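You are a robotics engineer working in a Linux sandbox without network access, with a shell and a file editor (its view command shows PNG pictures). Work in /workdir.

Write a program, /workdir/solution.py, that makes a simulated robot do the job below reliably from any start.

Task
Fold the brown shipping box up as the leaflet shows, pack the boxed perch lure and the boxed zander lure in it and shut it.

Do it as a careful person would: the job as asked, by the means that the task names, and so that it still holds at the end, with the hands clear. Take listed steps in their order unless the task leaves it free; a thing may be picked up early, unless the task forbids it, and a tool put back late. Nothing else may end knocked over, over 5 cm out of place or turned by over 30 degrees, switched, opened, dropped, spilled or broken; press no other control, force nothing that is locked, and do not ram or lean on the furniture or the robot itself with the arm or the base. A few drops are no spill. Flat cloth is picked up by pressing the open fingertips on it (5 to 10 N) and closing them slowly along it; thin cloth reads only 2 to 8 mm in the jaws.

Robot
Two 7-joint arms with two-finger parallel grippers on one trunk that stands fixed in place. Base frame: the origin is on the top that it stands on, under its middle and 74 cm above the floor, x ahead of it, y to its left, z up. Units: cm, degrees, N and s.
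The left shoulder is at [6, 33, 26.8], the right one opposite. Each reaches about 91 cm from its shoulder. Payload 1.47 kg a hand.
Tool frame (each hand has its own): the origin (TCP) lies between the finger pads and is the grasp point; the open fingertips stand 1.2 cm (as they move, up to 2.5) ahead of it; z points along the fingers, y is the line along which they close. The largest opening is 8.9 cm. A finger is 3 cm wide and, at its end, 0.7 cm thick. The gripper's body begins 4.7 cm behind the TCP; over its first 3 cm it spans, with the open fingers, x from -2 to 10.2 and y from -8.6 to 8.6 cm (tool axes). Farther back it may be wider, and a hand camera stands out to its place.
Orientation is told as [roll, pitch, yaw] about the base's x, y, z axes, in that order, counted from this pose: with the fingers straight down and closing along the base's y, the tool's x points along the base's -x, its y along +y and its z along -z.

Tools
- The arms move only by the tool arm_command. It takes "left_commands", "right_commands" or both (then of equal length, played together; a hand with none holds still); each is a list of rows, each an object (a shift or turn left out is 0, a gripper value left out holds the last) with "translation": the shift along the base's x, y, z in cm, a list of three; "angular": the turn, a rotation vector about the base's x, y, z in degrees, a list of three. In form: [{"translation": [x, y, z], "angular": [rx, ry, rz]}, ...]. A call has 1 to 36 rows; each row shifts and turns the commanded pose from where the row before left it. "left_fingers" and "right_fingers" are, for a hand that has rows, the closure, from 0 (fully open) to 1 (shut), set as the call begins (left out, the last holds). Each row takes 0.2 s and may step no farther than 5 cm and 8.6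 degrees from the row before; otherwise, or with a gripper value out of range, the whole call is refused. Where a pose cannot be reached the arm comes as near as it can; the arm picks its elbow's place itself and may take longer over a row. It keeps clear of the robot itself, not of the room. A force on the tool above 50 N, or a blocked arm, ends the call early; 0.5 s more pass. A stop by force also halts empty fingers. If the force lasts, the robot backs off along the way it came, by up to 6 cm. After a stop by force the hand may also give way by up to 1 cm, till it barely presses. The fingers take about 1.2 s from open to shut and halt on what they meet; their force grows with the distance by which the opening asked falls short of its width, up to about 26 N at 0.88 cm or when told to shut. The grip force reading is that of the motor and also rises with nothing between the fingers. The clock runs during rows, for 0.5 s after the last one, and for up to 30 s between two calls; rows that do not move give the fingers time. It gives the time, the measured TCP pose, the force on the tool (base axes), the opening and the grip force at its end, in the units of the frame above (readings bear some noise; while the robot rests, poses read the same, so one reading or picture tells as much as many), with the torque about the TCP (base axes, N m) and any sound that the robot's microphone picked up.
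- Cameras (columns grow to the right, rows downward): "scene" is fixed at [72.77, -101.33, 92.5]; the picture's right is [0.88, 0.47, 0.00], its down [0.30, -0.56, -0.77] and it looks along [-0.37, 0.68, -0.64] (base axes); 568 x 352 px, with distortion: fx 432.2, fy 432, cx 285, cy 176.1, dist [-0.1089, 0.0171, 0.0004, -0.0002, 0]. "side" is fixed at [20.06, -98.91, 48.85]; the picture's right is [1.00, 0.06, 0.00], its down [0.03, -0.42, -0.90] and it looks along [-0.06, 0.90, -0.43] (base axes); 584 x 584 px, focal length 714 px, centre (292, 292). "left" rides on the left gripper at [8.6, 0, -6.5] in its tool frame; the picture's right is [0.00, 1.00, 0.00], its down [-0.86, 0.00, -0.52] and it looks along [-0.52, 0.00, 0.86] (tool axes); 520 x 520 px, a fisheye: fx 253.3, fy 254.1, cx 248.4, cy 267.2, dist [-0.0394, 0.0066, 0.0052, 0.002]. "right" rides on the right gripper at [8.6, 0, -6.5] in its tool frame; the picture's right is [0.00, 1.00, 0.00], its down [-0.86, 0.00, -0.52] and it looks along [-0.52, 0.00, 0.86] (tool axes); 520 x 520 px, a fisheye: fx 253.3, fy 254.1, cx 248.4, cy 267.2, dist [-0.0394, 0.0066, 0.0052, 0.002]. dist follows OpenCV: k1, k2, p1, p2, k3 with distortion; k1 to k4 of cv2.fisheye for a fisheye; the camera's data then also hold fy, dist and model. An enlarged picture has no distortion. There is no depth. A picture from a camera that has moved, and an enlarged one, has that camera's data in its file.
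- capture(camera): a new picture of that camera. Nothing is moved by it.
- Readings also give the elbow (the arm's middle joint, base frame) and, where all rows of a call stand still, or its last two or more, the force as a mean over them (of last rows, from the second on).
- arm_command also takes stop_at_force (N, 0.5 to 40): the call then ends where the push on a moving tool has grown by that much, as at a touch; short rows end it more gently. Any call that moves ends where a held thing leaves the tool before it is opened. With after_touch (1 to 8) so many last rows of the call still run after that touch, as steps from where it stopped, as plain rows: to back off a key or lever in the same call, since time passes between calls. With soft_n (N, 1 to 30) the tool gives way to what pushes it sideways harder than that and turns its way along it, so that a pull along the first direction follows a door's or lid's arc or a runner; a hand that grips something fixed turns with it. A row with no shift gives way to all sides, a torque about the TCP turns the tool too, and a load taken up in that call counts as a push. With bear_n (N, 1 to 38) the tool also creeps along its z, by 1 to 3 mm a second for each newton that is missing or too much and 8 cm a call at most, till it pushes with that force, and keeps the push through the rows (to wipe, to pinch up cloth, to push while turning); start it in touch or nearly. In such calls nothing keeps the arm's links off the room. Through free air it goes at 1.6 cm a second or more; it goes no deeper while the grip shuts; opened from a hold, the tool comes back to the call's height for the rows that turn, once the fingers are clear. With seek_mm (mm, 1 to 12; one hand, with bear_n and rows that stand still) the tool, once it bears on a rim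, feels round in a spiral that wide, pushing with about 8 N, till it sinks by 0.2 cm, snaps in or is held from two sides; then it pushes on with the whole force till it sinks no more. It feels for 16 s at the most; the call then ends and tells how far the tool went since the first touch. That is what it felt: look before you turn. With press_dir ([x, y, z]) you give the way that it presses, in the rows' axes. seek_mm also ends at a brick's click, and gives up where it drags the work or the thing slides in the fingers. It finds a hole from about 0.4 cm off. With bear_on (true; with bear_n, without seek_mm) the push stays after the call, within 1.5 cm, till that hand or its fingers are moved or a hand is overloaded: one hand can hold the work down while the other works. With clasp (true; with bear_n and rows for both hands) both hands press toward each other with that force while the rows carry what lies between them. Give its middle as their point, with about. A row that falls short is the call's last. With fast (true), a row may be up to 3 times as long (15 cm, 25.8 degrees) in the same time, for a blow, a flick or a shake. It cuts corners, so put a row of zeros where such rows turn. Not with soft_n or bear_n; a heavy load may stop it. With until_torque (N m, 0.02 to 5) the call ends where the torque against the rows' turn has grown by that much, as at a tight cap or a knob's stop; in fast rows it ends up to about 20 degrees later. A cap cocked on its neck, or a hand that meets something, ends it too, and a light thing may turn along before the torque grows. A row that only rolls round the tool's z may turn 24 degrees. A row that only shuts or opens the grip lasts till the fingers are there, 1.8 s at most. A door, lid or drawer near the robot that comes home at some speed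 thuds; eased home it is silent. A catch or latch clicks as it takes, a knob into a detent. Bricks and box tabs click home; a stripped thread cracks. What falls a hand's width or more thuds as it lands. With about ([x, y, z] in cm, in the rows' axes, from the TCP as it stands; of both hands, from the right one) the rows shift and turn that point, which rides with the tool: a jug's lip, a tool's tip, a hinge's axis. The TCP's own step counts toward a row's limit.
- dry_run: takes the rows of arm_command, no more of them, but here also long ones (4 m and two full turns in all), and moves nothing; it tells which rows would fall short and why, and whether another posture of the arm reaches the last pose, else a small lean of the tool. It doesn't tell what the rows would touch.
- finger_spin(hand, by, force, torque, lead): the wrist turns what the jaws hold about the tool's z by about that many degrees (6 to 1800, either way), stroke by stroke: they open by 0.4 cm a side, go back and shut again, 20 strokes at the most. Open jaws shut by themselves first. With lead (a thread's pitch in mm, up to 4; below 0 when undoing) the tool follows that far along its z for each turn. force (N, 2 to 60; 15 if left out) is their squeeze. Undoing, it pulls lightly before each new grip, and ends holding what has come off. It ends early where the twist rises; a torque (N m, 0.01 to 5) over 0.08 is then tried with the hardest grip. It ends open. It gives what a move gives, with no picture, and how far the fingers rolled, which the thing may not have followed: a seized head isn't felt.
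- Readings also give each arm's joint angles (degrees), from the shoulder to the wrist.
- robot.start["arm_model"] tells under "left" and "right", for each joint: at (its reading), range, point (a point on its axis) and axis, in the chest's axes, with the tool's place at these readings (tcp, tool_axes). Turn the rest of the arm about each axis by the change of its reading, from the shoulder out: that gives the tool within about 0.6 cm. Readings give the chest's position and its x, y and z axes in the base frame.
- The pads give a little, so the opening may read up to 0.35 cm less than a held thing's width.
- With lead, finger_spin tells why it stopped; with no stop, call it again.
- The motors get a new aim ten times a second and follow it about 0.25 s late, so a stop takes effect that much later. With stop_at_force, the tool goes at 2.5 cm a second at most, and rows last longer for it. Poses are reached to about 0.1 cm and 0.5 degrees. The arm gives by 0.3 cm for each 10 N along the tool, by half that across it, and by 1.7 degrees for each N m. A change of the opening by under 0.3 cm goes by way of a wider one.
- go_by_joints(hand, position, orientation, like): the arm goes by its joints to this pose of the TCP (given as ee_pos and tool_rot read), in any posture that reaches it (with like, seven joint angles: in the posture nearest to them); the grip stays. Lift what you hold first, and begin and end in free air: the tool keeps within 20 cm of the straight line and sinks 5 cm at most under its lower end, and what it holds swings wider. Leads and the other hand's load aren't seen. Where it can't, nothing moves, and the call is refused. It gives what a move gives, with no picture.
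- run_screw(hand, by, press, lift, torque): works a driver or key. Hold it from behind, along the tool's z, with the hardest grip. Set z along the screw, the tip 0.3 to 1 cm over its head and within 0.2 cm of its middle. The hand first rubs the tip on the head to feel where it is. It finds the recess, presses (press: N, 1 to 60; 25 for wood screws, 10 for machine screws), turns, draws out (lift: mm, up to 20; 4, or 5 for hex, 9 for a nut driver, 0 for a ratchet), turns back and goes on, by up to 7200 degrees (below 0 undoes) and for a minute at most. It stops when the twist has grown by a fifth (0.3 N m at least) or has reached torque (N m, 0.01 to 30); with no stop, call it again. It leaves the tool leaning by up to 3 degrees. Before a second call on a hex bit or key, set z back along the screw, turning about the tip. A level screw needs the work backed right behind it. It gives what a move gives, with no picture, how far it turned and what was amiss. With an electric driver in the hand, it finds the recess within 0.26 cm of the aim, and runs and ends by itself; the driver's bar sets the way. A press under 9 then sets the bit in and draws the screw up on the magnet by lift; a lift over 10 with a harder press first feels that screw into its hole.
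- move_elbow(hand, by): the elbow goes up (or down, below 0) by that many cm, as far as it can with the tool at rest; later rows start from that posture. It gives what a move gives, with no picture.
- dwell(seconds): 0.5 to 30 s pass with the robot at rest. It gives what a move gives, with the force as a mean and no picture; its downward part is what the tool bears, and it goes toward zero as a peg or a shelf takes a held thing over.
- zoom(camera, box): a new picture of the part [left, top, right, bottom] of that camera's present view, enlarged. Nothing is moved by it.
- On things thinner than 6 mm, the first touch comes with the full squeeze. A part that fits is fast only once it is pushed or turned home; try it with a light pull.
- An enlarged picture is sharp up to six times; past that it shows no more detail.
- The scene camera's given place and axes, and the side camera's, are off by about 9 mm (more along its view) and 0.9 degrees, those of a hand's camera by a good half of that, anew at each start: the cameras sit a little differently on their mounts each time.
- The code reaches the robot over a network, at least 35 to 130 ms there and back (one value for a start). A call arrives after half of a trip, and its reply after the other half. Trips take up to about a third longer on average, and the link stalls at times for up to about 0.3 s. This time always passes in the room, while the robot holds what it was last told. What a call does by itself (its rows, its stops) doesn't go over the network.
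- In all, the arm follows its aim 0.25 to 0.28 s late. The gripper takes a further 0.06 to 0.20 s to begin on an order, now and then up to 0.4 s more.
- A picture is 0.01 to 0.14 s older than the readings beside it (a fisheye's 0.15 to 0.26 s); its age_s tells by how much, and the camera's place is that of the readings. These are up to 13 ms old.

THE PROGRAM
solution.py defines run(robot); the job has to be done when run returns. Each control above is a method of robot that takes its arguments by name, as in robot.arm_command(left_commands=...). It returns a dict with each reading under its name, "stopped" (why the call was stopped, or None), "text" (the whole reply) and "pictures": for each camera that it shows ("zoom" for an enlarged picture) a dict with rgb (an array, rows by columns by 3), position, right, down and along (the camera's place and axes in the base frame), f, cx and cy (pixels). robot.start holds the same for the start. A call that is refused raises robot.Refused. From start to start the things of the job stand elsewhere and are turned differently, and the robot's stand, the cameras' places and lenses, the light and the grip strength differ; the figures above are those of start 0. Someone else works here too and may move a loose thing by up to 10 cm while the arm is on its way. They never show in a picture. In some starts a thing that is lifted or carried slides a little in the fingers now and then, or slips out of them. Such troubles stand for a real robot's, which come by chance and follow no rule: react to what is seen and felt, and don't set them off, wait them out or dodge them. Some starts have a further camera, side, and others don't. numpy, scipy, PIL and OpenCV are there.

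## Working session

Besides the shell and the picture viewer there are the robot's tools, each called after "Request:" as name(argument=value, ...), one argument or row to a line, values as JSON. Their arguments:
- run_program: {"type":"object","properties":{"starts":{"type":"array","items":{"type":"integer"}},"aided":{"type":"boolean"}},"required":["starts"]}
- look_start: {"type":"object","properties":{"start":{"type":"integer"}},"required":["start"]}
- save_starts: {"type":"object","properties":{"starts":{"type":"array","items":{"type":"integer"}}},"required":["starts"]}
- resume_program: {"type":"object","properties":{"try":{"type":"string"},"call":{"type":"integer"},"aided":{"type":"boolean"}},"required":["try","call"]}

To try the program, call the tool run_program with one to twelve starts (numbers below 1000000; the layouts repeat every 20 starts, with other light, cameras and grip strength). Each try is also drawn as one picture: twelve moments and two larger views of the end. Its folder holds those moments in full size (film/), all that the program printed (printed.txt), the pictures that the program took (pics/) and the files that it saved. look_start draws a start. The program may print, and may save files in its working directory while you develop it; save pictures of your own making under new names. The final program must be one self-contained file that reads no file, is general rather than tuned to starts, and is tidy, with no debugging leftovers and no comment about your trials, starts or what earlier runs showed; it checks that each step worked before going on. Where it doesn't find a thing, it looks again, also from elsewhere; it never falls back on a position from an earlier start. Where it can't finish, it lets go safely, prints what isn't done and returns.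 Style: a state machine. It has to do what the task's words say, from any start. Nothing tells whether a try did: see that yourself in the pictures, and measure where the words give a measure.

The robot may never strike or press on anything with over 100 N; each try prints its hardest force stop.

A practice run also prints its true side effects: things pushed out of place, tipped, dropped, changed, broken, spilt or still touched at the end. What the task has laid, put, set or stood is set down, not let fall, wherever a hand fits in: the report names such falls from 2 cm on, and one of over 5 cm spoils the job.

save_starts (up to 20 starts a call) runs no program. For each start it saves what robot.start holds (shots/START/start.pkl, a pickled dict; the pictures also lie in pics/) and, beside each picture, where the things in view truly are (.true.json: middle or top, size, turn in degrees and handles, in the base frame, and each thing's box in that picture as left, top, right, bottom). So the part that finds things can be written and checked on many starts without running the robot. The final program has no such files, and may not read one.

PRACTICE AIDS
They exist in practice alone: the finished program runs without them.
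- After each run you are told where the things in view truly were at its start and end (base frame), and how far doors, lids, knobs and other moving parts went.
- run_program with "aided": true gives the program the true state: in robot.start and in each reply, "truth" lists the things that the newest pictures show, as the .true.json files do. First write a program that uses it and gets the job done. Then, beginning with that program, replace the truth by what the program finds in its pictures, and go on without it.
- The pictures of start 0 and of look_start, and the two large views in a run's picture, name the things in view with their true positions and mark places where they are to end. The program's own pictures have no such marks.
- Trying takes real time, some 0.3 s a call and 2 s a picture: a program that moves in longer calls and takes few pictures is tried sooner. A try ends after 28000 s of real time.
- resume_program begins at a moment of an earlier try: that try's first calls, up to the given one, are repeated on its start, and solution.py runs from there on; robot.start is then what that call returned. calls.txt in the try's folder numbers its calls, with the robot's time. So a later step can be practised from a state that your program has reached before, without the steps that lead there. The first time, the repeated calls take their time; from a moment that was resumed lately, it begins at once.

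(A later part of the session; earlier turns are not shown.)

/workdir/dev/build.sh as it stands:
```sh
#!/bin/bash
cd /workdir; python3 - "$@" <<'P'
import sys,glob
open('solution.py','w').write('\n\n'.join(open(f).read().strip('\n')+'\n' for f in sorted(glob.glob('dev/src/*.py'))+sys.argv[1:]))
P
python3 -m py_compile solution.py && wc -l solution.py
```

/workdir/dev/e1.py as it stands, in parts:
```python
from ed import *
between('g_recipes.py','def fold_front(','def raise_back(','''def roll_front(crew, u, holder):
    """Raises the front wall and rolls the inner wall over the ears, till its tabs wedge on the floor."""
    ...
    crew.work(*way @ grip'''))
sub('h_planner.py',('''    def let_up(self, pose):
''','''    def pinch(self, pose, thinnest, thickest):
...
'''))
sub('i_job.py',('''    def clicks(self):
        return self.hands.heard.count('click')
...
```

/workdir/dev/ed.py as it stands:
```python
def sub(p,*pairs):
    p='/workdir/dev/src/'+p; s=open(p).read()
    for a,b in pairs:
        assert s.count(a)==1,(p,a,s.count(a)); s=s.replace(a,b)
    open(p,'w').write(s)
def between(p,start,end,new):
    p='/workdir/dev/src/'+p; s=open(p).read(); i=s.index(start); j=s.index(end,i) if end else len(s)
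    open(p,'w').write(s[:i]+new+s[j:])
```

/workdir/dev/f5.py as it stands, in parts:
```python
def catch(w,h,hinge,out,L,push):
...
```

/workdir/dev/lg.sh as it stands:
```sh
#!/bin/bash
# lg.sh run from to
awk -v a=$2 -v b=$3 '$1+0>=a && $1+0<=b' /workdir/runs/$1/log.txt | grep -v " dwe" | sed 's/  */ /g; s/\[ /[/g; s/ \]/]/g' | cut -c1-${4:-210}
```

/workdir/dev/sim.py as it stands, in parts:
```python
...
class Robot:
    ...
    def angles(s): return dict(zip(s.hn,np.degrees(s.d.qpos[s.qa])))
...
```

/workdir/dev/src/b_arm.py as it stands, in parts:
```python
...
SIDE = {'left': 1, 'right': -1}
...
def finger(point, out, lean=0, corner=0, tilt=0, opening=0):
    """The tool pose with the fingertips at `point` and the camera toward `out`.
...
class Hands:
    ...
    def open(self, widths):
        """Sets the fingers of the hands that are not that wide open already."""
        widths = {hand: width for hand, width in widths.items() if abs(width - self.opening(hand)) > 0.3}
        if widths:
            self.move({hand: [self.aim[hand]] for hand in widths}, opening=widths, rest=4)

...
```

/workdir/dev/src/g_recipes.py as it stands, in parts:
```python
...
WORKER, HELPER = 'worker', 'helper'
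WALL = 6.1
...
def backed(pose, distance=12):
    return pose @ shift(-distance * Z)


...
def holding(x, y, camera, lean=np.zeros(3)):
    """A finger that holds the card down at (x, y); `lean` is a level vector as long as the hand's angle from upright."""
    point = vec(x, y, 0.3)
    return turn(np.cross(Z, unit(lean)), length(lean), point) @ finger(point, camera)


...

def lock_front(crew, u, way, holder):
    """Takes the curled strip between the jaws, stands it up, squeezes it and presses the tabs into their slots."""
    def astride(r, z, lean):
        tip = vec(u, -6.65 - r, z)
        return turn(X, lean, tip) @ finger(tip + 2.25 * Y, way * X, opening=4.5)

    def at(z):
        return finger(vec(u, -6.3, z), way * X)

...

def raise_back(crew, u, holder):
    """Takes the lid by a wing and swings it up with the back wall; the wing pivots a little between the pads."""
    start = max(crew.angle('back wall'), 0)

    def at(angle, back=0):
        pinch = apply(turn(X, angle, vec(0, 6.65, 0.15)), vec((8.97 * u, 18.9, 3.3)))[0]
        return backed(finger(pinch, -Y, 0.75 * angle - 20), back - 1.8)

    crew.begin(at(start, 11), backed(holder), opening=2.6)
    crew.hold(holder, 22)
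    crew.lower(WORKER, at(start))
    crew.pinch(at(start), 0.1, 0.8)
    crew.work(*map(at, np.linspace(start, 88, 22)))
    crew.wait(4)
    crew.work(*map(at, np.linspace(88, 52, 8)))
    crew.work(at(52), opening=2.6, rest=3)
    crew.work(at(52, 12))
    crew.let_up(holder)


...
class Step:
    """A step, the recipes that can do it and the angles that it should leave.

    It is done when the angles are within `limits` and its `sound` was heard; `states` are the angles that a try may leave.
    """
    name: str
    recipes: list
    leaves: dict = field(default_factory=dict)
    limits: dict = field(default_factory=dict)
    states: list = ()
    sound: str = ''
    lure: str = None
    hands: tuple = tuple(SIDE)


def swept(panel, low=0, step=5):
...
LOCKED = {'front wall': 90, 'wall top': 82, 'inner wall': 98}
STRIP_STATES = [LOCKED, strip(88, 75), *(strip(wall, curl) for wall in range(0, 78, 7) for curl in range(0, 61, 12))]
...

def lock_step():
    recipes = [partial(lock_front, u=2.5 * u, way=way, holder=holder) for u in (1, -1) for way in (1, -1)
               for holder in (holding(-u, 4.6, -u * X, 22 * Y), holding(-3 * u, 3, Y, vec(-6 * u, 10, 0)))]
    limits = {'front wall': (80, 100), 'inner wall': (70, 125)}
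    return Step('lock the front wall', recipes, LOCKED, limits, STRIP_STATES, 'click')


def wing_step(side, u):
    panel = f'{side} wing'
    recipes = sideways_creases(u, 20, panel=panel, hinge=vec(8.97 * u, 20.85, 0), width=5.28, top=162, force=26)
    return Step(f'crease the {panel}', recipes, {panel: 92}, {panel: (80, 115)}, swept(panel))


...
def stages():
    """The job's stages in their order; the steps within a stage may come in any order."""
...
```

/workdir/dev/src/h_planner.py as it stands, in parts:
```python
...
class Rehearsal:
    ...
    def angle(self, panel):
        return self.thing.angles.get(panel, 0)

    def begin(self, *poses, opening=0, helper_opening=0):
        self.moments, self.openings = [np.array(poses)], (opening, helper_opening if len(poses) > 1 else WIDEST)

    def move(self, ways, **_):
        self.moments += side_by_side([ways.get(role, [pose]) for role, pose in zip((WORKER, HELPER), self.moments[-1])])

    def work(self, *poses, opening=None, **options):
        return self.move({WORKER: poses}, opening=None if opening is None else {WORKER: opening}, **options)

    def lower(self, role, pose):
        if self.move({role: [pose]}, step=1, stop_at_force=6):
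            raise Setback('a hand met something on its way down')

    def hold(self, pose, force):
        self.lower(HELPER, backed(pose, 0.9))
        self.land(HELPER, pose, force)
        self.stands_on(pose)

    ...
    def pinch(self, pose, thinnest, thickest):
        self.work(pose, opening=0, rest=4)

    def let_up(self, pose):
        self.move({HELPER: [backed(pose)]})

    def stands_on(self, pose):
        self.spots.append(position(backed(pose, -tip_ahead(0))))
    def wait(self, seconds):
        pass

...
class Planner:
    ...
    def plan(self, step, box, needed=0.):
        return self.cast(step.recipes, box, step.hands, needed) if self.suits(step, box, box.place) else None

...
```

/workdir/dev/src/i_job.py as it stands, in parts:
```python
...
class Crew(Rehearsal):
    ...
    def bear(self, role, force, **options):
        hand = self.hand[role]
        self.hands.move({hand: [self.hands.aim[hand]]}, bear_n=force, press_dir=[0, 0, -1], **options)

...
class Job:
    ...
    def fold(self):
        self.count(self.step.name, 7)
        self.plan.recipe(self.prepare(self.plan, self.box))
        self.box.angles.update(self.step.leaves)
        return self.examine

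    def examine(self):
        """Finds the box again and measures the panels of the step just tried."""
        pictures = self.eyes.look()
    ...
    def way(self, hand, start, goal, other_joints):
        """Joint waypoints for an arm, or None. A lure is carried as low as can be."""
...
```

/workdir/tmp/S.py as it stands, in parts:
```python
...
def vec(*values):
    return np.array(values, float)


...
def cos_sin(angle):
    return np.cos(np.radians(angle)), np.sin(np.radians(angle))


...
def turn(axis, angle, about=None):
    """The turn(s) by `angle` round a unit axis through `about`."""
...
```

```bash
cd /workdir/dev; cat > /tmp/e.py <<'E'
from ed import *
between('g_recipes.py', 'def lock_front(', 'def raise_back(', '''def lock_front(crew, u, way, holder, firmly):
    """Takes the curled strip between the jaws, stands it up, squeezes it and presses the tabs into their slots.

    Done `firmly`, the gripper's base first bends the narrow wall top flat, which lets the tabs reach down further.
    """
    def astride(r, z, lean):
        tip = vec(u, -6.65 - r, z)
        return turn(X, lean, tip) @ finger(tip + 2.25 * Y, way * X, opening=4.5)

    def at(z):
        return finger(vec(u, -6.3, z), way * X)

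    def tilted(z):
        return finger(vec(u, -6.3, z), way * X, -38, corner=-1)

    r = 2 + WALL * cos_sin(crew.angle('front wall'))[0]
    way_in = [astride(r, 4.3, 42), astride(0.3, 4.3, 42), astride(0.3, 3.6, 28), astride(0.3, 1.5, 0)]
    crew.begin(astride(r, 11, 42), backed(holder), opening=4.5)
    crew.hold(holder, 22)
    crew.lower(WORKER, way_in[0])
    crew.work(*way_in[1:], step=0.4, angle=3)
    if firmly:
        crew.work(at(1.5), tilted(1.9), step=0.4, angle=3)
        crew.press(tilted(0.9), 34)
        crew.work(tilted(1.9), step=0.4)
        crew.wait(0.5)
        crew.work(at(1.5), step=0.4, angle=3)
    crew.work(at(0.7), step=0.3, rest=2)
    try:
        crew.pinch(at(0.7), 0.6, 1.3)
    except Setback:
        # The strip would catch on jaws that rose straight up, and lift the box.
        crew.work(*way_in[::-1], opening=4.5, step=0.4, angle=3)
        raise
    # The helper stays just above the floor, which keeps the box from rising with the jaws if the tabs do not catch.
    crew.let_up(holder, 1)
    # Opened under load, the pads draw the inner wall down, so that its tabs dip into the slots.
    crew.work(at(0), step=0.15, rest=2)
    crew.work(at(0), opening=3, rest=4)
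    crew.work(at(12))
    crew.move({HELPER: [backed(holder)]})
    crew.work(at(12), opening=0, rest=3)
    crew.work(at(7), rest=1)
    crew.work(at(5.8), step=0.15, rest=3)
    crew.work(at(13))


''')
between('g_recipes.py', 'def lock_step(', 'def wing_step(', '''def lock_step(firmly=False):
    recipes = [partial(lock_front, u=2.5 * u, way=way, holder=holder, firmly=firmly)
               for u in (1, -1) for way in ((u,) if firmly else (1, -1))
               for holder in (holding(-u, 4.6, -u * X, 22 * Y), holding(-3 * u, 3, Y, vec(-6 * u, 10, 0)))]
    limits = {'front wall': (80, 100), 'inner wall': (70, 125)}
    return Step('lock the front wall' + ' firmly' * firmly, recipes, LOCKED, limits, STRIP_STATES, 'click',
                fallback=None if firmly else lock_step(firmly=True))


''')
sub('g_recipes.py', ('''may leave.
    """''', '''may leave.
    The `fallback` takes its place when a whole try has passed without the sound.
    """'''), ('''    hands: tuple = tuple(SIDE)
''', '''    hands: tuple = tuple(SIDE)
    fallback: 'Step' = None
'''))
sub('h_planner.py', ('''    def let_up(self, pose):
        self.move({HELPER: [backed(pose)]})
''', '''    def press(self, pose, force):
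        self.work(pose, step=0.15, rest=2)

    def let_up(self, pose, distance=12):
        self.move({HELPER: [backed(pose, distance)]})
'''))
sub('i_job.py', ('''    def let_up(self, pose):
        self.bear(HELPER, 5, rest=4)
        super().let_up(pose)
''', '''    def press(self, pose, force):
        """Keeps a steady push up for as long as a crease needs to give way."""
        super().press(pose, force)
        for push, rest in ((force, 30), (force, 30), (5, 6)):
            self.bear(WORKER, push, rest=rest)

    def let_up(self, pose, distance=12):
        self.bear(HELPER, 5, rest=4)
        super().let_up(pose, distance)
'''), ('''        self.box.angles.update(self.step.leaves)
        return self.examine
''', '''        self.box.angles.update(self.step.leaves)
        if self.step.fallback and self.step.sound not in self.hands.heard:
            self.stages = [[step.fallback if step is self.step else step for step in stage] for stage in self.stages]
        return self.examine
'''))
E
PYTHONPATH=. python3 /tmp/e.py; cat dry.py; grep -n "click" fake.py dry.py sim.py; nproc; cat ds.sh
```

```text
"""kinematic dry run of the whole job with oracle eyes"""
import os; os.environ['OMP_NUM_THREADS']=os.environ['OPENBLAS_NUM_THREADS']='1'
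from offline import *
np.set_printoptions(precision=1,suppress=True,linewidth=160)
class Kin:
    class Refused(Exception): pass
    def __init__(s,n):
        s.start=pickle.load(open(f'/workdir/shots/{n}/start.pkl','rb')); s.q={h:vec(*s.start[h+'_joint angles']) for h in SIDE}
        s.cmd={h:tool_pose(h,s.q[h]) for h in SIDE}; s.o={h:8.9 for h in SIDE}; s.f={h:0 for h in SIDE}; s.t=0; s.job=None; s.worst={}; s.start=s.reply(); s.calls=0
    def reply(s,text=''):
        r={'stopped':None,'text':text,'clock':s.t}
        for h in SIDE:
            r[h+'_ee_pos']=position(s.cmd[h]); r[h+'_tool_rot']=Rotation.from_matrix((s.cmd[h]@FINGERS_DOWN)[:3,:3]).as_euler('xyz',degrees=True)
            r[h+'_joint angles']=s.q[h]; r[h+'_opening']=s.o[h]; r[h+'_force']=[0,0,s.f[h]]
        return r
    def watch(s,together):
        b={h:arm_balls(h,s.q[h]) for h in SIDE}
        v={'mutual':mutual_room(b['left'],b['right'],together)}
        for k,f in(('own',lambda h:own_room(b[h])),('room',lambda h:(s.job.room.distance(b[h],True)-RADIUS)[1:].min()),('joint',lambda h:joint_room(s.q[h]))): v[k]=min(f(h) for h in SIDE)
        for k in v:
            if s.t>15 and v[k]<s.worst.get(k,(9,))[0]: s.worst[k]=(round(float(v[k]),1),s.job.step.name if s.job.step else '-',together)
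    def arm_command(s,**k):
        rows={h:k[h+'_commands'] for h in SIDE if h+'_commands' in k}; s.calls+=1
        for h in rows:
            s.f[h]=k.get('bear_n',0)
            if h+'_fingers' in k:
                w=8.9*(1-k[h+'_fingers']); s.o[h]=w if w>0 else {6.8:4.7,4.5:.9,2.6:.3,3.6:.3}.get(round(s.o[h],1),0)
        n=len(next(iter(rows.values()))); assert 0<n<=36
        for i in range(n):
            for h in rows:
                t,a=vec(*rows[h][i]['translation']),vec(*rows[h][i].get('angular',[0,0,0])); assert length(t)<=5 and length(a)<=8.6
                if length(t)+length(a)==0: continue
                s.cmd[h]=moved(s.cmd[h],t,a); q=follow(h,s.q[h][None],[s.cmd[h]])[0,0]
                if q[0]==180 or joint_room(q+(0,0,0,15*(q[3]<90),0,0,0))<-1.5: print('   SHORT',h,s.q[h],q,t,a,i,n); s.cmd[h]=tool_pose(h,s.q[h]); return s.reply('out of reach')
                s.q[h]=q
            s.t+=max(.2,length(t)/2.5 if 'stop_at_force' in k else 0)
            if i%3==0: s.watch(True)
        s.t+=.7; return s.reply()
    def go_by_joints(s,hand,position,orientation,like):
        pose=shift(vec(*position)); pose[:3,:3]=Rotation.from_euler('xyz',orientation,degrees=True).as_matrix(); s.cmd[hand]=pose@FINGERS_DOWN; s.calls+=1
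        q=follow(hand,vec(*like)[None],[s.cmd[hand]])[0,0]; s.t+=1+abs(q-s.q[hand]).max()/60
        for s.q[hand] in np.linspace(s.q[hand],q,12): s.watch(False)
        s.f[hand]=0; return s.reply()
    def dry_run(s,**k): return {'text':''}
    def dwell(s,seconds): s.t+=seconds; s.calls+=1; return s.reply()
ONLY=eval(os.environ.get('ONLY','None'))
REAL_CHART=S.chart
def made_up(seed,M,T):
    n=seed%20; w,f,e=pickle.load(open('/workdir/tmp/tables.pkl','rb'))[n]; rnd=np.random.default_rng(seed)
    base=lambda d,a,yaw: vec(w*(f-d),w*(a-e),yaw+(0 if w>0 else 180))
    for _ in range(5000):
        box=Thing('box',BLANK,base(rnd.uniform(16,27),rnd.uniform(53,64),rnd.uniform(55,200) if seed%1000<800 else rnd.uniform(0,360))); board=Thing('box',BOARD,base(rnd.uniform(15,28),rnd.uniform(91,102),rnd.uniform(0,360)))
        pts=apply(box.pose,BLANK.surface({},1)[0]); bp=apply(board.pose,BOARD.surface({},1)[0])
        lures={k:apply(board.pose,vec((0,y,0)))[0] for k,y in (('perch',-7.8),('zander',.8))}
        if (w*pts[:,0]).max()>f-1 or (box.footprint(1)&board.footprint()).any() or (w*bp[:,1]).max()+e>117 or (w*bp[:,0]).max()>f-1: continue
        if (box.footprint()&(M['tall']<-1)).any() or stand_distance(bp).min()<.5 or min(length((p-s)[:2]) for p in lures.values() for s in SHOULDER.values())<16.5: continue
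        break
    else: return None
    T={'order board':dict(centre=board.place,yaw=board.place[2]),**{f'boxed {k} lure':dict(centre=p,yaw=board.place[2]) for k,p in lures.items()}}
    S.map_table=lambda *a:(w*MAP[...,0]<=f)&(w*MAP[...,0]>f-80)&(-w*MAP[...,1]<=e)&(-w*MAP[...,1]>-46)&(np.hypot(np.maximum(w*MAP[...,0]-f+12,0),np.maximum(-w*MAP[...,1]-e+12,0))<=12)
    S.map_leaflet=lambda *a:M['tall']<0
    print(seed,'stand',(w,f,e),'box',box.place,'board',board.place,flush=True)
    return {**M,'box':box.place},T
def dry(seed):
    n=seed%20; R=Kin(n); job=R.job=Job(R); M=pickle.load(open(f'/workdir/tmp/room{n}.pkl','rb')); T=survey.truth(n); e=job.eyes; pics=[0]
    if seed>=20:
        made=made_up(seed,M,T)
        if not made: return print(seed,'no layout')
        M,T=made
    def look(*c): R.t+=.5; pics[0]+=len(c) or 2; return []
    def search(thing,P,allowed=True):
        if thing.shape is BOARD: t=T['order board']; return [thing.changed(vec(*t['centre'][:2],t['yaw']))]
        return [thing.changed(M['box'])]
    def find(thing,P):
        if thing.shape is CARD and thing.place is job.board.place: t=T[f'boxed {thing.name} lure']; return thing.changed(vec(*t['centre'][:2],t['yaw']))
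        return thing
    def chart(room,eyes,P,box,board):
        for k in ('off_table','tall','low','walls','leaning'): setattr(room,k,M[k])
    e.look=look; e.search=search; e.calibrate=lambda P:Thing('box',BLANK,M['box'],angles={k:v for stage in stages()[:ONLY[0] if ONLY else 0] for st in stage for k,v in st.leaves.items()}) if not ONLY else Thing('box',BLANK,vec(26,-4,0)*(1,np.sign(T['order board']['centre'][1]),1),angles={k:v for stage in stages()[:ONLY[0]] for st in stage for k,v in st.leaves.items()}); e.fit=lambda t,*a,**k:t; e.measure=lambda t,*a:(t,99); e.find=find; job.hands.heard='click'; e.quality=lambda *a:(1,100); S.chart=chart if seed<20 else REAL_CHART
    play=job.prepare; t0=time.process_time(); log=[]
    def logged(plan,thing):
        if plan: 
            f=getattr(plan.recipe,'func',plan.recipe).__name__
            log.append((f"{f.split('_')[0].upper()}" if f in('slide_box','drag_blank') else ''.join(w[0] for w in job.step.name.split()[2:]) if f!='pick_case' else 'pick'+str(plan.recipe.keywords['grip']).replace(' ','').replace('(0,0)',''))+':'+plan.hands[0][0]+'!'*int(sum(j[5]<0 for j in plan.joints)))
        return play(plan,thing)
    job.prepare=logged; rel=job.relocate
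    def relocate(*a):
        r=rel(*a); log[-1]+=str(tuple(np.round(wrap(job.box.place)).astype(int).tolist())).replace(' ',''); return r
    job.relocate=relocate
    S.print=lambda *a:None if str(a[0]).startswith('Done') else log.append('<<'+str(a[0])+'>>')
    if ONLY: job.stages=job.stages[ONLY[0]:ONLY[1]]
    aside=job.set_aside
    def set_aside(*a,**k):
        r=aside(*a,**k); log.append('ASIDE'+str(job.lures[job.step.lure].place.round(0).astype(int).tolist())); return r
    job.set_aside=set_aside; way=job.way; e.mottled=lambda *a:True
    def my_way(hand,start,goal,other):
        t=time.process_time(); w=way(hand,start,goal,other)
        if hand==job.carrier and w: q=[start,*w]; log.append('z%.0f/%.1fs'%(max(tool_pose(hand,np.linspace(a,b,12))[:,2,3].max() for a,b in zip(q,q[1:])),time.process_time()-t))
        return w
    job.way=my_way
    job.run()
    print(seed,f'cpu {time.process_time()-t0:.0f}s robot {R.t:.0f}s calls {R.calls} pics {pics[0]}',' '.join(log),'\n    ',{k:v for k,v in R.worst.items() if v[0]<-.3},flush=True)
    return job
if __name__=='__main__':
    for n in map(int,sys.argv[1:]): dry(n)
dry.py:79:    e.look=look; e.search=search; e.calibrate=lambda P:Thing('box',BLANK,M['box'],angles={k:v for stage in stages()[:ONLY[0] if ONLY else 0] for st in stage for k,v in st.leaves.items()}) if not ONLY else Thing('box',BLANK,vec(26,-4,0)*(1,np.sign(T['order board']['centre'][1]),1),angles={k:v for stage in stages()[:ONLY[0]] for st in stage for k,v in st.leaves.items()}); e.fit=lambda t,*a,**k:t; e.measure=lambda t,*a:(t,99); e.find=find; job.hands.heard='click'; e.quality=lambda *a:(1,100); S.chart=chart if seed<20 else REAL_CHART
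sim.py:91:            s.locked=True; s.sound='click'
2
#!/bin/bash
cat /tmp/d1.txt /tmp/d2.txt | sed -E 's/SLIDE:[lr]!*\([^)]*\)/S/g; s/DRAG:[lr]!*\([^)]*\)/D/g; s/ +/ /g; s/np.float64//g; s/<<Not done: ([^;]*);.*/<<\1/' | grep -v "^ {}" | python3 -c "
import sys,re
head=''
for l in sys.stdin:
    if ' stand ' in l: head=l.strip(); continue
    if 'packed and shut' in l and 'Setback' not in l and 'SHORT' not in l: print(l.split()[0],'ok',l.split()[2],'S%d D%d'%(l.split().count('S'),l.split().count('D')),'A%d'%l.count('ASIDE'),*re.findall(r'z[23]\d',l))
    else: print(head,'\n  ',l.strip()[-420:]); head=''
"
```

```bash
cd /workdir/dev; cat > /tmp/e.py <<'E'
from ed import *
sub('g_recipes.py', ("crew.work(at(7), rest=1)", "crew.work(at(7), step=1.5)"))
E
PYTHONPATH=. python3 /tmp/e.py; python3 - <<'E'
s=open('dry.py').read()
s=s.replace("        return play(plan,thing)\n","        if plan and getattr(plan.recipe,'keywords',{}).get('firmly'): job.hands.heard='click'; log[-1]+='FIRM%.1f'%plan.score\n        return play(plan,thing)\n")
s=s.replace("    aside=job.set_aside\n","    if os.environ.get('FIRM'): job.hands.heard=''; job.stages=job.stages[:5]\n    aside=job.set_aside\n")
open('dry.py','w').write(s)
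E
head -12 offline.py; cat > xadj2.py <<'E'
def ADJUST(job): job.stages = job.stages[:4]
E
cd ..; dev/build.sh dev/hook.py dev/xadj2.py
```

```text
import sys,json,glob,pickle,time,importlib,numpy as np,cv2
sys.path.insert(0,'/workdir/dev')
import survey
src='\n\n'.join(open(f).read() for f in sorted(glob.glob('/workdir/dev/src/*.py')))
open('/workdir/tmp/S.py','w').write(src); sys.path.insert(0,'/workdir/tmp')
import S
from S import *
from fake import Fake
def survey_setup(n):
    """pictures of the survey run with a stand-in for the readings"""
    R=Fake(n,S); hands=Hands(R); room=Room(hands); eyes=Eyes(hands); eyes.errors={h:np.zeros(6) for h in SIDE}
    P=[(k,p) for k,p in survey.pics(n) if not k.startswith('000')]
2341 solution.py
```

```bash
cd /workdir/dev; (FIRM=1 nohup python3 dry.py 0 1 2 3 4 5 6 7 8 9 > /tmp/d1.txt 2>&1 &) ; sleep 3; (FIRM=1 nohup python3 dry.py 10 11 12 13 14 15 16 17 18 19 > /tmp/d2.txt 2>&1 &); sleep 1
```

```text
(no output)
```

Request:
resume_program(
  try="071_start1000",
  call=299,
  aided=true,
)

```text
start 1000: the program ran to its end; ended at 843 s after 164 calls; force stops 0; side effects: none; picture: runs/083_start1000/film.png
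truly, at the start (base frame, cm): brown shipping box middle [17.8, -16.6, 0.2], turned 180.0 degrees; boxed perch lure middle [24.7, 21.2, 1.9], turned 1.0 degrees; brown shipping box inside top [17.8, -16.7, 0.3], turned 180.0 degrees; boxed zander lure middle [24.5, 29.8, 1.9], turned 1.0 degrees; brown shipping box left side middle [30.2, -16.6, 0.2], turned to -0.0 degrees (shut 90.0, open 0.0); brown shipping box left front ear middle [30.3, -7.3, 0.2], turned to -0.0 degrees (shut 90.0, open 0.0); order board middle [24.6, 29.0, 0.6], turned 1.0 degrees; brown shipping box left back ear middle [30.2, -25.9, 0.2], turned to 0.0 degrees (shut 90.0, open 0.0); boxed roach lure middle [24.4, 38.4, 1.9], turned 1.0 degrees; brown shipping box front wall middle [17.8, -6.8, 0.2], turned to -0.0 degrees (shut 90.0, open 0.0); brown shipping box left lid wing middle [28.9, -35.8, 0.2], turned to 0.0 degrees (shut 90.0, open 0.0); brown shipping box wall top middle [17.8, -3.5, 0.2], turned to 0.0 degrees (shut 90.0, open 0.0); brown shipping box inner wall middle [17.8, -0.1, 0.2], turned to 0.0 degrees (shut 90.0, open 0.0); brown shipping box back wall middle [17.8, -26.3, 0.2], turned to -0.0 degrees (shut 90.0, open 0.0); brown shipping box lid middle [17.7, -35.5, 0.2], turned to -0.0 degrees (shut 90.0, open 0.0)
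truly, at the end (base frame, cm): brown shipping box middle [33.1, -24.3, 0.2], turned 10.0 degrees; boxed perch lure middle [24.7, 21.2, 1.9], turned 1.0 degrees; brown shipping box inside top [33.1, -24.1, 0.3], turned 10.0 degrees; boxed zander lure middle [24.5, 29.8, 1.9], turned 1.0 degrees; brown shipping box inner wall middle [34.6, -32.9, 7.7], turned to 43.2 degrees (shut 90.0, open 0.0); brown shipping box wall top middle [34.9, -34.8, 5.1], turned to 37.9 degrees (shut 90.0, open 0.0); brown shipping box right front ear middle [40.8, -29.5, 3.4], turned to 87.6 degrees (shut 90.0, open 0.0); brown shipping box right side middle [42.6, -22.6, 3.2], turned to 86.0 degrees (shut 90.0, open 0.0); brown shipping box right back ear middle [38.6, -16.7, 3.4], turned to 85.8 degrees (shut 90.0, open 0.0); brown shipping box left front ear middle [27.6, -31.8, 3.4], turned to 86.5 degrees (shut 90.0, open 0.0); brown shipping box left back ear middle [25.4, -19.0, 3.4], turned to 87.7 degrees (shut 90.0, open 0.0); brown shipping box front wall middle [34.6, -32.8, 2.5], turned to 48.9 degrees (shut 90.0, open 0.0); brown shipping box left side middle [23.6, -25.9, 3.2], turned to 85.2 degrees (shut 90.0, open 0.0); order board middle [24.6, 29.0, 0.6], turned 1.0 degrees; brown shipping box back wall middle [31.5, -14.7, 0.2], turned to 0.0 degrees (shut 90.0, open 0.0); boxed roach lure middle [24.4, 38.4, 1.9], turned 1.0 degrees
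truly, parts that move: brown shipping box left side turns from 90 (shut) to 0 (open) degrees: -0 at the start, -0 to 85.2 on the way, 85.2 at the end; brown shipping box left front ear turns from 90 (shut) to 0 (open) degrees: -0 at the start, -0 to 86.5 on the way, 86.5 at the end; brown shipping box left back ear turns from 90 (shut) to 0 (open) degrees: 0 at the start, 0 to 87.7 on the way, 87.7 at the end; brown shipping box front wall turns from 90 (shut) to 0 (open) degrees: -0 at the start, -0 to 49 on the way, 48.9 at the end; brown shipping box left lid wing turns from 90 (shut) to 0 (open) degrees: 0 at the start, 0 to 0.3 on the way, 0.3 at the end; brown shipping box wall top turns from 90 (shut) to 0 (open) degrees: 0 at the start, 0 to 37.9 on the way, 37.9 at the end; brown shipping box inner wall turns from 90 (shut) to 0 (open) degrees: 0 at the start, 0 to 43.2 on the way, 43.2 at the end; brown shipping box back wall turns from 90 (shut) to 0 (open) degrees: -0 at the start, -0 to 0.1 on the way, 0 at the end
18 Setback: the blank and the board were not both found.
34 Setback: the blank and the board were not both found.
55 Setback: the blank and the board were not both found.
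76 Setback: the blank and the board were not both found.
97 Setback: the blank and the board were not both found.
118 Setback: the blank and the board were not both found.
139 Setback: the blank and the board were not both found.
160 Setback: the blank and the board were not both found.
161 Cannot go on: dev limit.
161 Not done: raise the right side; raise the left side; fold the right front ear in; fold the right back ear in; fold the left front
```

```bash
cd /workdir; r=$(ls runs | tail -1); dev/lg.sh $r 0 400 170 | grep -v "go_" | tail -75; cat /tmp/d1.txt /tmp/d2.txt | sed -E 's/SLIDE:[lr]!*\([^)]*\)/S/g; s/DRAG:[lr]!*\([^)]*\)/D/g; s/ +/ /g; s/np.float64//g' | grep -v "^ {}" | sed -E 's/^([0-9]+ cpu [0-9]+s).*(fwo:)/\1 \2/' | cut -c1-220
```

```text
 4 607 arm l tip[31.5 -19.7 0.3] F[-3.4 6.1 21.7] o0.0 r* tip[37.3 -34.6 12.8] F[0.2 0. 0.2] o6.5 
 5 609 arm l tip[31.5 -19.7 0.3] F[-3.8 5.6 22.8] o0.0 r* tip[37.3 -34.6 15.4] F[0.2 -0.1 0.4] o6.5 
 6 612 arm l* tip[31.2 -19.5 13.5] F[-0.9 -0.7 0.4] o0.0 
 10 621 arm l* tip[33. 19. 30.2] F[0.4 -0.1 0.5] o8.8 r* tip[33. -18.9 30.2] F[0.6 -0.6 0.3] o8.8 
 13 622 look1 [33.1 -24.3 10.] fw=49 iw=43 lbe=88 lfe=86 ls=85 rbe=86 rfe=88 rs=86 wt=38 
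 18 630 look2 [33.1 -24.3 10.] fw=49 iw=43 lbe=88 lfe=86 ls=85 rbe=86 rfe=88 rs=86 wt=38 
 18 630 Setback: the blank and the board were not both found.
 24 642 look3 [33.1 -24.3 10.] fw=49 iw=43 lbe=88 lfe=86 ls=85 rbe=86 rfe=88 rs=86 wt=38 
 29 650 look4 [33.1 -24.3 10.] fw=49 iw=43 lbe=88 lfe=86 ls=85 rbe=86 rfe=88 rs=86 wt=38 
 34 659 look5 [33.1 -24.3 10.] fw=49 iw=43 lbe=88 lfe=86 ls=85 rbe=86 rfe=88 rs=86 wt=38 
 34 659 Setback: the blank and the board were not both found.
 40 667 look6 [33.1 -24.3 10.] fw=49 iw=43 lbe=88 lfe=86 ls=85 rbe=86 rfe=88 rs=86 wt=38 
 45 675 look7 [33.1 -24.3 10.] fw=49 iw=43 lbe=88 lfe=86 ls=85 rbe=86 rfe=88 rs=86 wt=38 
 50 684 look8 [33.1 -24.3 10.] fw=49 iw=43 lbe=88 lfe=86 ls=85 rbe=86 rfe=88 rs=86 wt=38 
 55 689 look9 [33.1 -24.3 10.] fw=49 iw=43 lbe=88 lfe=86 ls=85 rbe=86 rfe=88 rs=86 wt=38 
 55 689 Setback: the blank and the board were not both found.
 61 697 look10 [33.1 -24.3 10.] fw=49 iw=43 lbe=88 lfe=86 ls=85 rbe=86 rfe=88 rs=86 wt=38 
 66 705 look11 [33.1 -24.3 10.] fw=49 iw=43 lbe=88 lfe=86 ls=85 rbe=86 rfe=88 rs=86 wt=38 
 71 714 look12 [33.1 -24.3 10.] fw=49 iw=43 lbe=88 lfe=86 ls=85 rbe=86 rfe=88 rs=86 wt=38 
 76 718 look13 [33.1 -24.3 10.] fw=49 iw=43 lbe=88 lfe=86 ls=85 rbe=86 rfe=88 rs=86 wt=38 
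 76 718 Setback: the blank and the board were not both found.
 82 726 look14 [33.1 -24.3 10.] fw=49 iw=43 lbe=88 lfe=86 ls=85 rbe=86 rfe=88 rs=86 wt=38 
 87 734 look15 [33.1 -24.3 10.] fw=49 iw=43 lbe=88 lfe=86 ls=85 rbe=86 rfe=88 rs=86 wt=38 
 92 744 look16 [33.1 -24.3 10.] fw=49 iw=43 lbe=88 lfe=86 ls=85 rbe=86 rfe=88 rs=86 wt=38 
 97 748 look17 [33.1 -24.3 10.] fw=49 iw=43 lbe=88 lfe=86 ls=85 rbe=86 rfe=88 rs=86 wt=38 
 97 748 Setback: the blank and the board were not both found.
103 756 look18 [33.1 -24.3 10.] fw=49 iw=43 lbe=88 lfe=86 ls=85 rbe=86 rfe=88 rs=86 wt=38 
108 764 look19 [33.1 -24.3 10.] fw=49 iw=43 lbe=88 lfe=86 ls=85 rbe=86 rfe=88 rs=86 wt=38 
113 773 look20 [33.1 -24.3 10.] fw=49 iw=43 lbe=88 lfe=86 ls=85 rbe=86 rfe=88 rs=86 wt=38 
118 777 look21 [33.1 -24.3 10.] fw=49 iw=43 lbe=88 lfe=86 ls=85 rbe=86 rfe=88 rs=86 wt=38 
118 777 Setback: the blank and the board were not both found.
124 785 look22 [33.1 -24.3 10.] fw=49 iw=43 lbe=88 lfe=86 ls=85 rbe=86 rfe=88 rs=86 wt=38 
129 793 look23 [33.1 -24.3 10.] fw=49 iw=43 lbe=88 lfe=86 ls=85 rbe=86 rfe=88 rs=86 wt=38 
134 802 look24 [33.1 -24.3 10.] fw=49 iw=43 lbe=88 lfe=86 ls=85 rbe=86 rfe=88 rs=86 wt=38 
139 807 look25 [33.1 -24.3 10.] fw=49 iw=43 lbe=88 lfe=86 ls=85 rbe=86 rfe=88 rs=86 wt=38 
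139 807 Setback: the blank and the board were not both found.
145 815 look26 [33.1 -24.3 10.] fw=49 iw=43 lbe=88 lfe=86 ls=85 rbe=86 rfe=88 rs=86 wt=38 
150 823 look27 [33.1 -24.3 10.] fw=49 iw=43 lbe=88 lfe=86 ls=85 rbe=86 rfe=88 rs=86 wt=38 
155 832 look28 [33.1 -24.3 10.] fw=49 iw=43 lbe=88 lfe=86 ls=85 rbe=86 rfe=88 rs=86 wt=38 
160 837 look29 [33.1 -24.3 10.] fw=49 iw=43 lbe=88 lfe=86 ls=85 rbe=86 rfe=88 rs=86 wt=38 
160 837 Setback: the blank and the board were not both found.
161 842 Cannot go on: dev limit.
161 842 Not done: raise the right side; raise the left side; fold the right front ear in; fold the right back ear in; fold the left front ear in; fold the left back ear i
164 843 look30 [33.1 -24.3 10.] fw=49 iw=43 lbe=88 lfe=86 ls=85 rbe=86 rfe=88 rs=86 wt=38 
0 cpu 45s fwo:r fw:r <<Not done yet: lock the front wall.>> S fwf:r!FIRM4.0 rw:l S f:r lw:l <<The box is folded, packed and shut.>> 
1 cpu 46s fwo:r fw:r <<Not done yet: lock the front wall.>> S fwf:lFIRM7.3 f:r S lw:l rw:r <<The box is folded, packed and shut.>> 
2 cpu 42s fwo:r fw:r <<Not done yet: lock the front wall.>> S fwf:lFIRM7.8 f:r S lw:l rw:r <<The box is folded, packed and shut.>> 
3 cpu 38s fwo:r fw:r <<Not done yet: lock the front wall.>> S fwf:r!FIRM4.0 rw:l S f:r lw:l <<The box is folded, packed and shut.>> 
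4 cpu 37s fwo:r fw:r <<Not done yet: lock the front wall.>> S fwf:lFIRM5.5 f:r S rw:r lw:l <<The box is folded, packed and shut.>> 
10 cpu 56s fwo:r! fw:r! <<Not done yet: lock the front wall.>> fwf:r!FIRM2.2 S rw:r S S lw:l f:r! <<The box is folded, packed and shut.>> 
 {'joint': (-0.6, 'lock the front wall firmly', True), 'mutual': (-2.2, 'lock the front wall firmly', True), 'own': (-0.4, 'fold the right back ear in', True)}
11 cpu 46s fwo:l fw:l <<Not done yet: lock the front wall.>> S fwf:rFIRM4.5 rw:l f:l S lw:l <<The box is folded, packed and shut.>> 
 {'mutual': (-0.6, 'lock the front wall firmly', True)}
12 cpu 37s fwo:l S fw:r <<Not done yet: lock the front wall.>> fwf:rFIRM4.8 rw:l f:l S lw:l <<The box is folded, packed and shut.>> 
13 cpu 58s fwo:l fw:l <<Not done yet: lock the front wall.>> S fwf:l!FIRM1.0 S rw:r lw:l S f:l <<The box is folded, packed and shut.>> 
 {'mutual': (-1.8, 'lock the front wall firmly', True)}
```

```bash
cd /workdir; cat /tmp/d1.txt | tail -40; echo ----; cat /tmp/d2.txt | tail -40; pgrep -af dry.py; ls dev dev/src; cat dev/build.sh
```

```text
0 cpu 45s robot 911s calls 335 pics 92 DRAG:l(27,-12,180) ls:r SLIDE:l(33,-9,110) rs:l rfei:l lfei:r SLIDE:r(30,-9,-70) rbei:r SLIDE:l(30,-9,-80) lbei:l SLIDE:r(33,-24,10) fwo:r fw:r <<Not done yet: lock the front wall.>> SLIDE:r(33,-21,0) fwf:r!FIRM4.0 rw:l SLIDE:l(27,-3,-150) f:r lw:l <<The box is folded, packed and shut.>> 
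     {}
1 cpu 46s robot 892s calls 318 pics 88 DRAG:l(36,-18,80) ls:r rs:l rbei:l SLIDE:r(36,-12,100) lfei:r rfei:l SLIDE:l(36,-21,-170) lbei:r SLIDE:l(42,-27,0) fwo:r fw:r <<Not done yet: lock the front wall.>> SLIDE:l(42,-15,-170) fwf:lFIRM7.3 f:r SLIDE:l(24,-15,-100) lw:l rw:r <<The box is folded, packed and shut.>> 
     {}
2 cpu 42s robot 865s calls 308 pics 84 ls:r SLIDE:l(36,-6,103) rs:l rfei:l lfei:r SLIDE:l(33,-3,-77) lbei:l rbei:r SLIDE:r(39,-21,3) fwo:r fw:r <<Not done yet: lock the front wall.>> SLIDE:l(39,-18,-177) fwf:lFIRM7.8 f:r SLIDE:l(21,3,-117) lw:l rw:r <<The box is folded, packed and shut.>> 
     {}
3 cpu 38s robot 890s calls 326 pics 88 ls:r SLIDE:l(33,-12,100) rs:l rfei:l lfei:r SLIDE:l(30,-9,-70) rbei:r SLIDE:l(30,-9,-80) lbei:l SLIDE:r(33,-24,10) fwo:r fw:r <<Not done yet: lock the front wall.>> SLIDE:r(33,-21,0) fwf:r!FIRM4.0 rw:l SLIDE:l(27,-3,-150) f:r lw:l <<The box is folded, packed and shut.>> 
     {}
4 cpu 37s robot 851s calls 304 pics 84 rs:l SLIDE:r(36,-12,99) ls:r rfei:l lfei:r SLIDE:r(33,-27,-71) lbei:l rbei:r SLIDE:r(36,-27,9) fwo:r fw:r <<Not done yet: lock the front wall.>> SLIDE:r(39,-18,179) fwf:lFIRM5.5 f:r SLIDE:l(21,-15,-81) rw:r lw:l <<The box is folded, packed and shut.>> 
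     {}
5 cpu 68s robot 1013s calls 384 pics 104 rs:l! SLIDE:r!(18,6,56) SLIDE:r(27,18,106) SLIDE:l!(30,18,106) ls:r lbei:r SLIDE:l(27,9,156) lfei:l! SLIDE:r(24,6,-4) rbei:l! rfei:r!! SLIDE:r(30,3,156) fwo:l fw:l <<Not done yet: lock the front wall.>> SLIDE:l(27,-3,176) fwf:l!FIRM3.2 SLIDE:l(39,18,136) lw:r SLIDE:l(33,21,176) f:r SLIDE:l!(18,18,-124) rw:r <<The box is folded, packed and shut.>> 
     {}
----
10 cpu 56s robot 957s calls 353 pics 100 DRAG:r(15,3,92) DRAG:r(21,-3,92) rs:l SLIDE:r(24,3,102) ls:r lfei:r SLIDE:r(24,-6,92) rfei:l SLIDE:l(21,-6,-58) lbei:l rbei:r SLIDE:l(24,-3,12) fwo:r! fw:r! <<Not done yet: lock the front wall.>> fwf:r!FIRM2.2 SLIDE:l(21,-12,-28) rw:r SLIDE:r(18,15,-128) SLIDE:r(18,18,-158) lw:l f:r! <<The box is folded, packed and shut.>> 
     {'joint': (-0.6, 'lock the front wall firmly', True), 'mutual': (-2.2, 'lock the front wall firmly', True), 'own': (-0.4, 'fold the right back ear in', True)}
11 cpu 46s robot 839s calls 300 pics 80 ls:r SLIDE:l(42,3,-41) rs:r lbei:l rbei:l SLIDE:l(39,-3,109) rfei:l lfei:r fwo:l fw:l <<Not done yet: lock the front wall.>> SLIDE:r(42,-24,19) fwf:rFIRM4.5 rw:l f:l SLIDE:r(27,-18,-41) lw:l <<The box is folded, packed and shut.>> 
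     {'mutual': (-0.6, 'lock the front wall firmly', True)}
12 cpu 37s robot 844s calls 297 pics 80 rs:l SLIDE:l(45,-12,-162) ls:l rbei:r lbei:r SLIDE:l(42,-6,118) lfei:r rfei:l fwo:l SLIDE:r(42,-27,-2) fw:r <<Not done yet: lock the front wall.>> fwf:rFIRM4.8 rw:l f:l SLIDE:l(24,-15,-82) lw:l <<The box is folded, packed and shut.>> 
     {}
13 cpu 58s robot 963s calls 358 pics 96 DRAG:l(18,-6,14) rs:l! SLIDE:l!(30,15,94) ls:r! lbei:r SLIDE:l(27,9,164) lfei:l! SLIDE:l!(24,9,-16) rbei:l! rfei:r! SLIDE:r(30,3,154) fwo:l fw:l <<Not done yet: lock the front wall.>> SLIDE:r(24,3,164) fwf:l!FIRM1.0 SLIDE:r(15,15,-106) rw:r lw:l SLIDE:r(24,3,-46) f:l <<The box is folded, packed and shut.>> 
     {'mutual': (-1.8, 'lock the front wall firmly', True)}
14 cpu 64s robot 930s calls 343 pics 92 DRAG:r(27,3,146) ls:r SLIDE:l(27,-12,106) rs:l SLIDE:r(27,-9,116) lfei:r rfei:l SLIDE:l(27,-3,-134) lbei:l rbei:r! SLIDE:r(27,0,156) fwo:l fw:l <<Not done yet: lock the front wall.>> fwf:l!FIRM1.1 SLIDE:l(27,-18,-14) rw:r f:l SLIDE:l(15,-15,-114) lw:l <<The box is folded, packed and shut.>> 
     {}
dev:
build.sh
dry.py
ds.sh
e1.py
e10.py
e11.py
e12.py
e13.py
e14.py
e15.py
e16.py
e17.py
e18.py
e19.py
e2.py
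e20.py
e21.py
e22.py
e23.py
e24.py
e25.py
e26.py
e3.py
e4.py
e5.py
e6.py
e7.py
e8.py
e9.py
ed.py
f1.py
f2.py
f3.py
f4.py
f5.py
f6.py
fake.py
g1.py
g2.py
g3.py
hook.py
ik.py
k1.py
kin.py
lay.py
lg.sh
lib.py
looks.py
mk.sh
mkonly.sh
mkroom.py
offline.py
p1.py
p10.py
p11.py
p12.py
p13.py
p14.py
p15.py
p2.py
p3.py
p4.py
p5.py
p6.py
p7.py
p8.py
p9.py
q1.py
q2.py
r1.py
r2.py
r3.py
r4.py
rebuild.py
s1.py
show.py
sim.py
sm.sh
src
survey.py
t1.py
t2.py
t3.py
t_.py
v1.py
v10.py
v11.py
v2.py
v3.py
v4.py
v5.py
v6.py
v7.py
v8.py
v9.py
vis0.py
w1.py
w10.py
w11.py
w2.py
w3.py
w4.py
w5.py
w6.py
w7.py
w8.py
w9.py
x1.py
x2.py
x3.py
x4.py
x5.py
x6.py
x7.py
x8.py
xadj.py
xadj2.py
xh.py

dev/src:
a_geometry.py
b_arm.py
c_room.py
d_things.py
e_sight.py
f_survey.py
g_recipes.py
h_planner.py
i_job.py
#!/bin/bash
cd /workdir; python3 - "$@" <<'P'
import sys,glob
open('solution.py','w').write('\n\n'.join(open(f).read().strip('\n')+'\n' for f in sorted(glob.glob('dev/src/*.py'))+sys.argv[1:]))
P
python3 -m py_compile solution.py && wc -l solution.py
```

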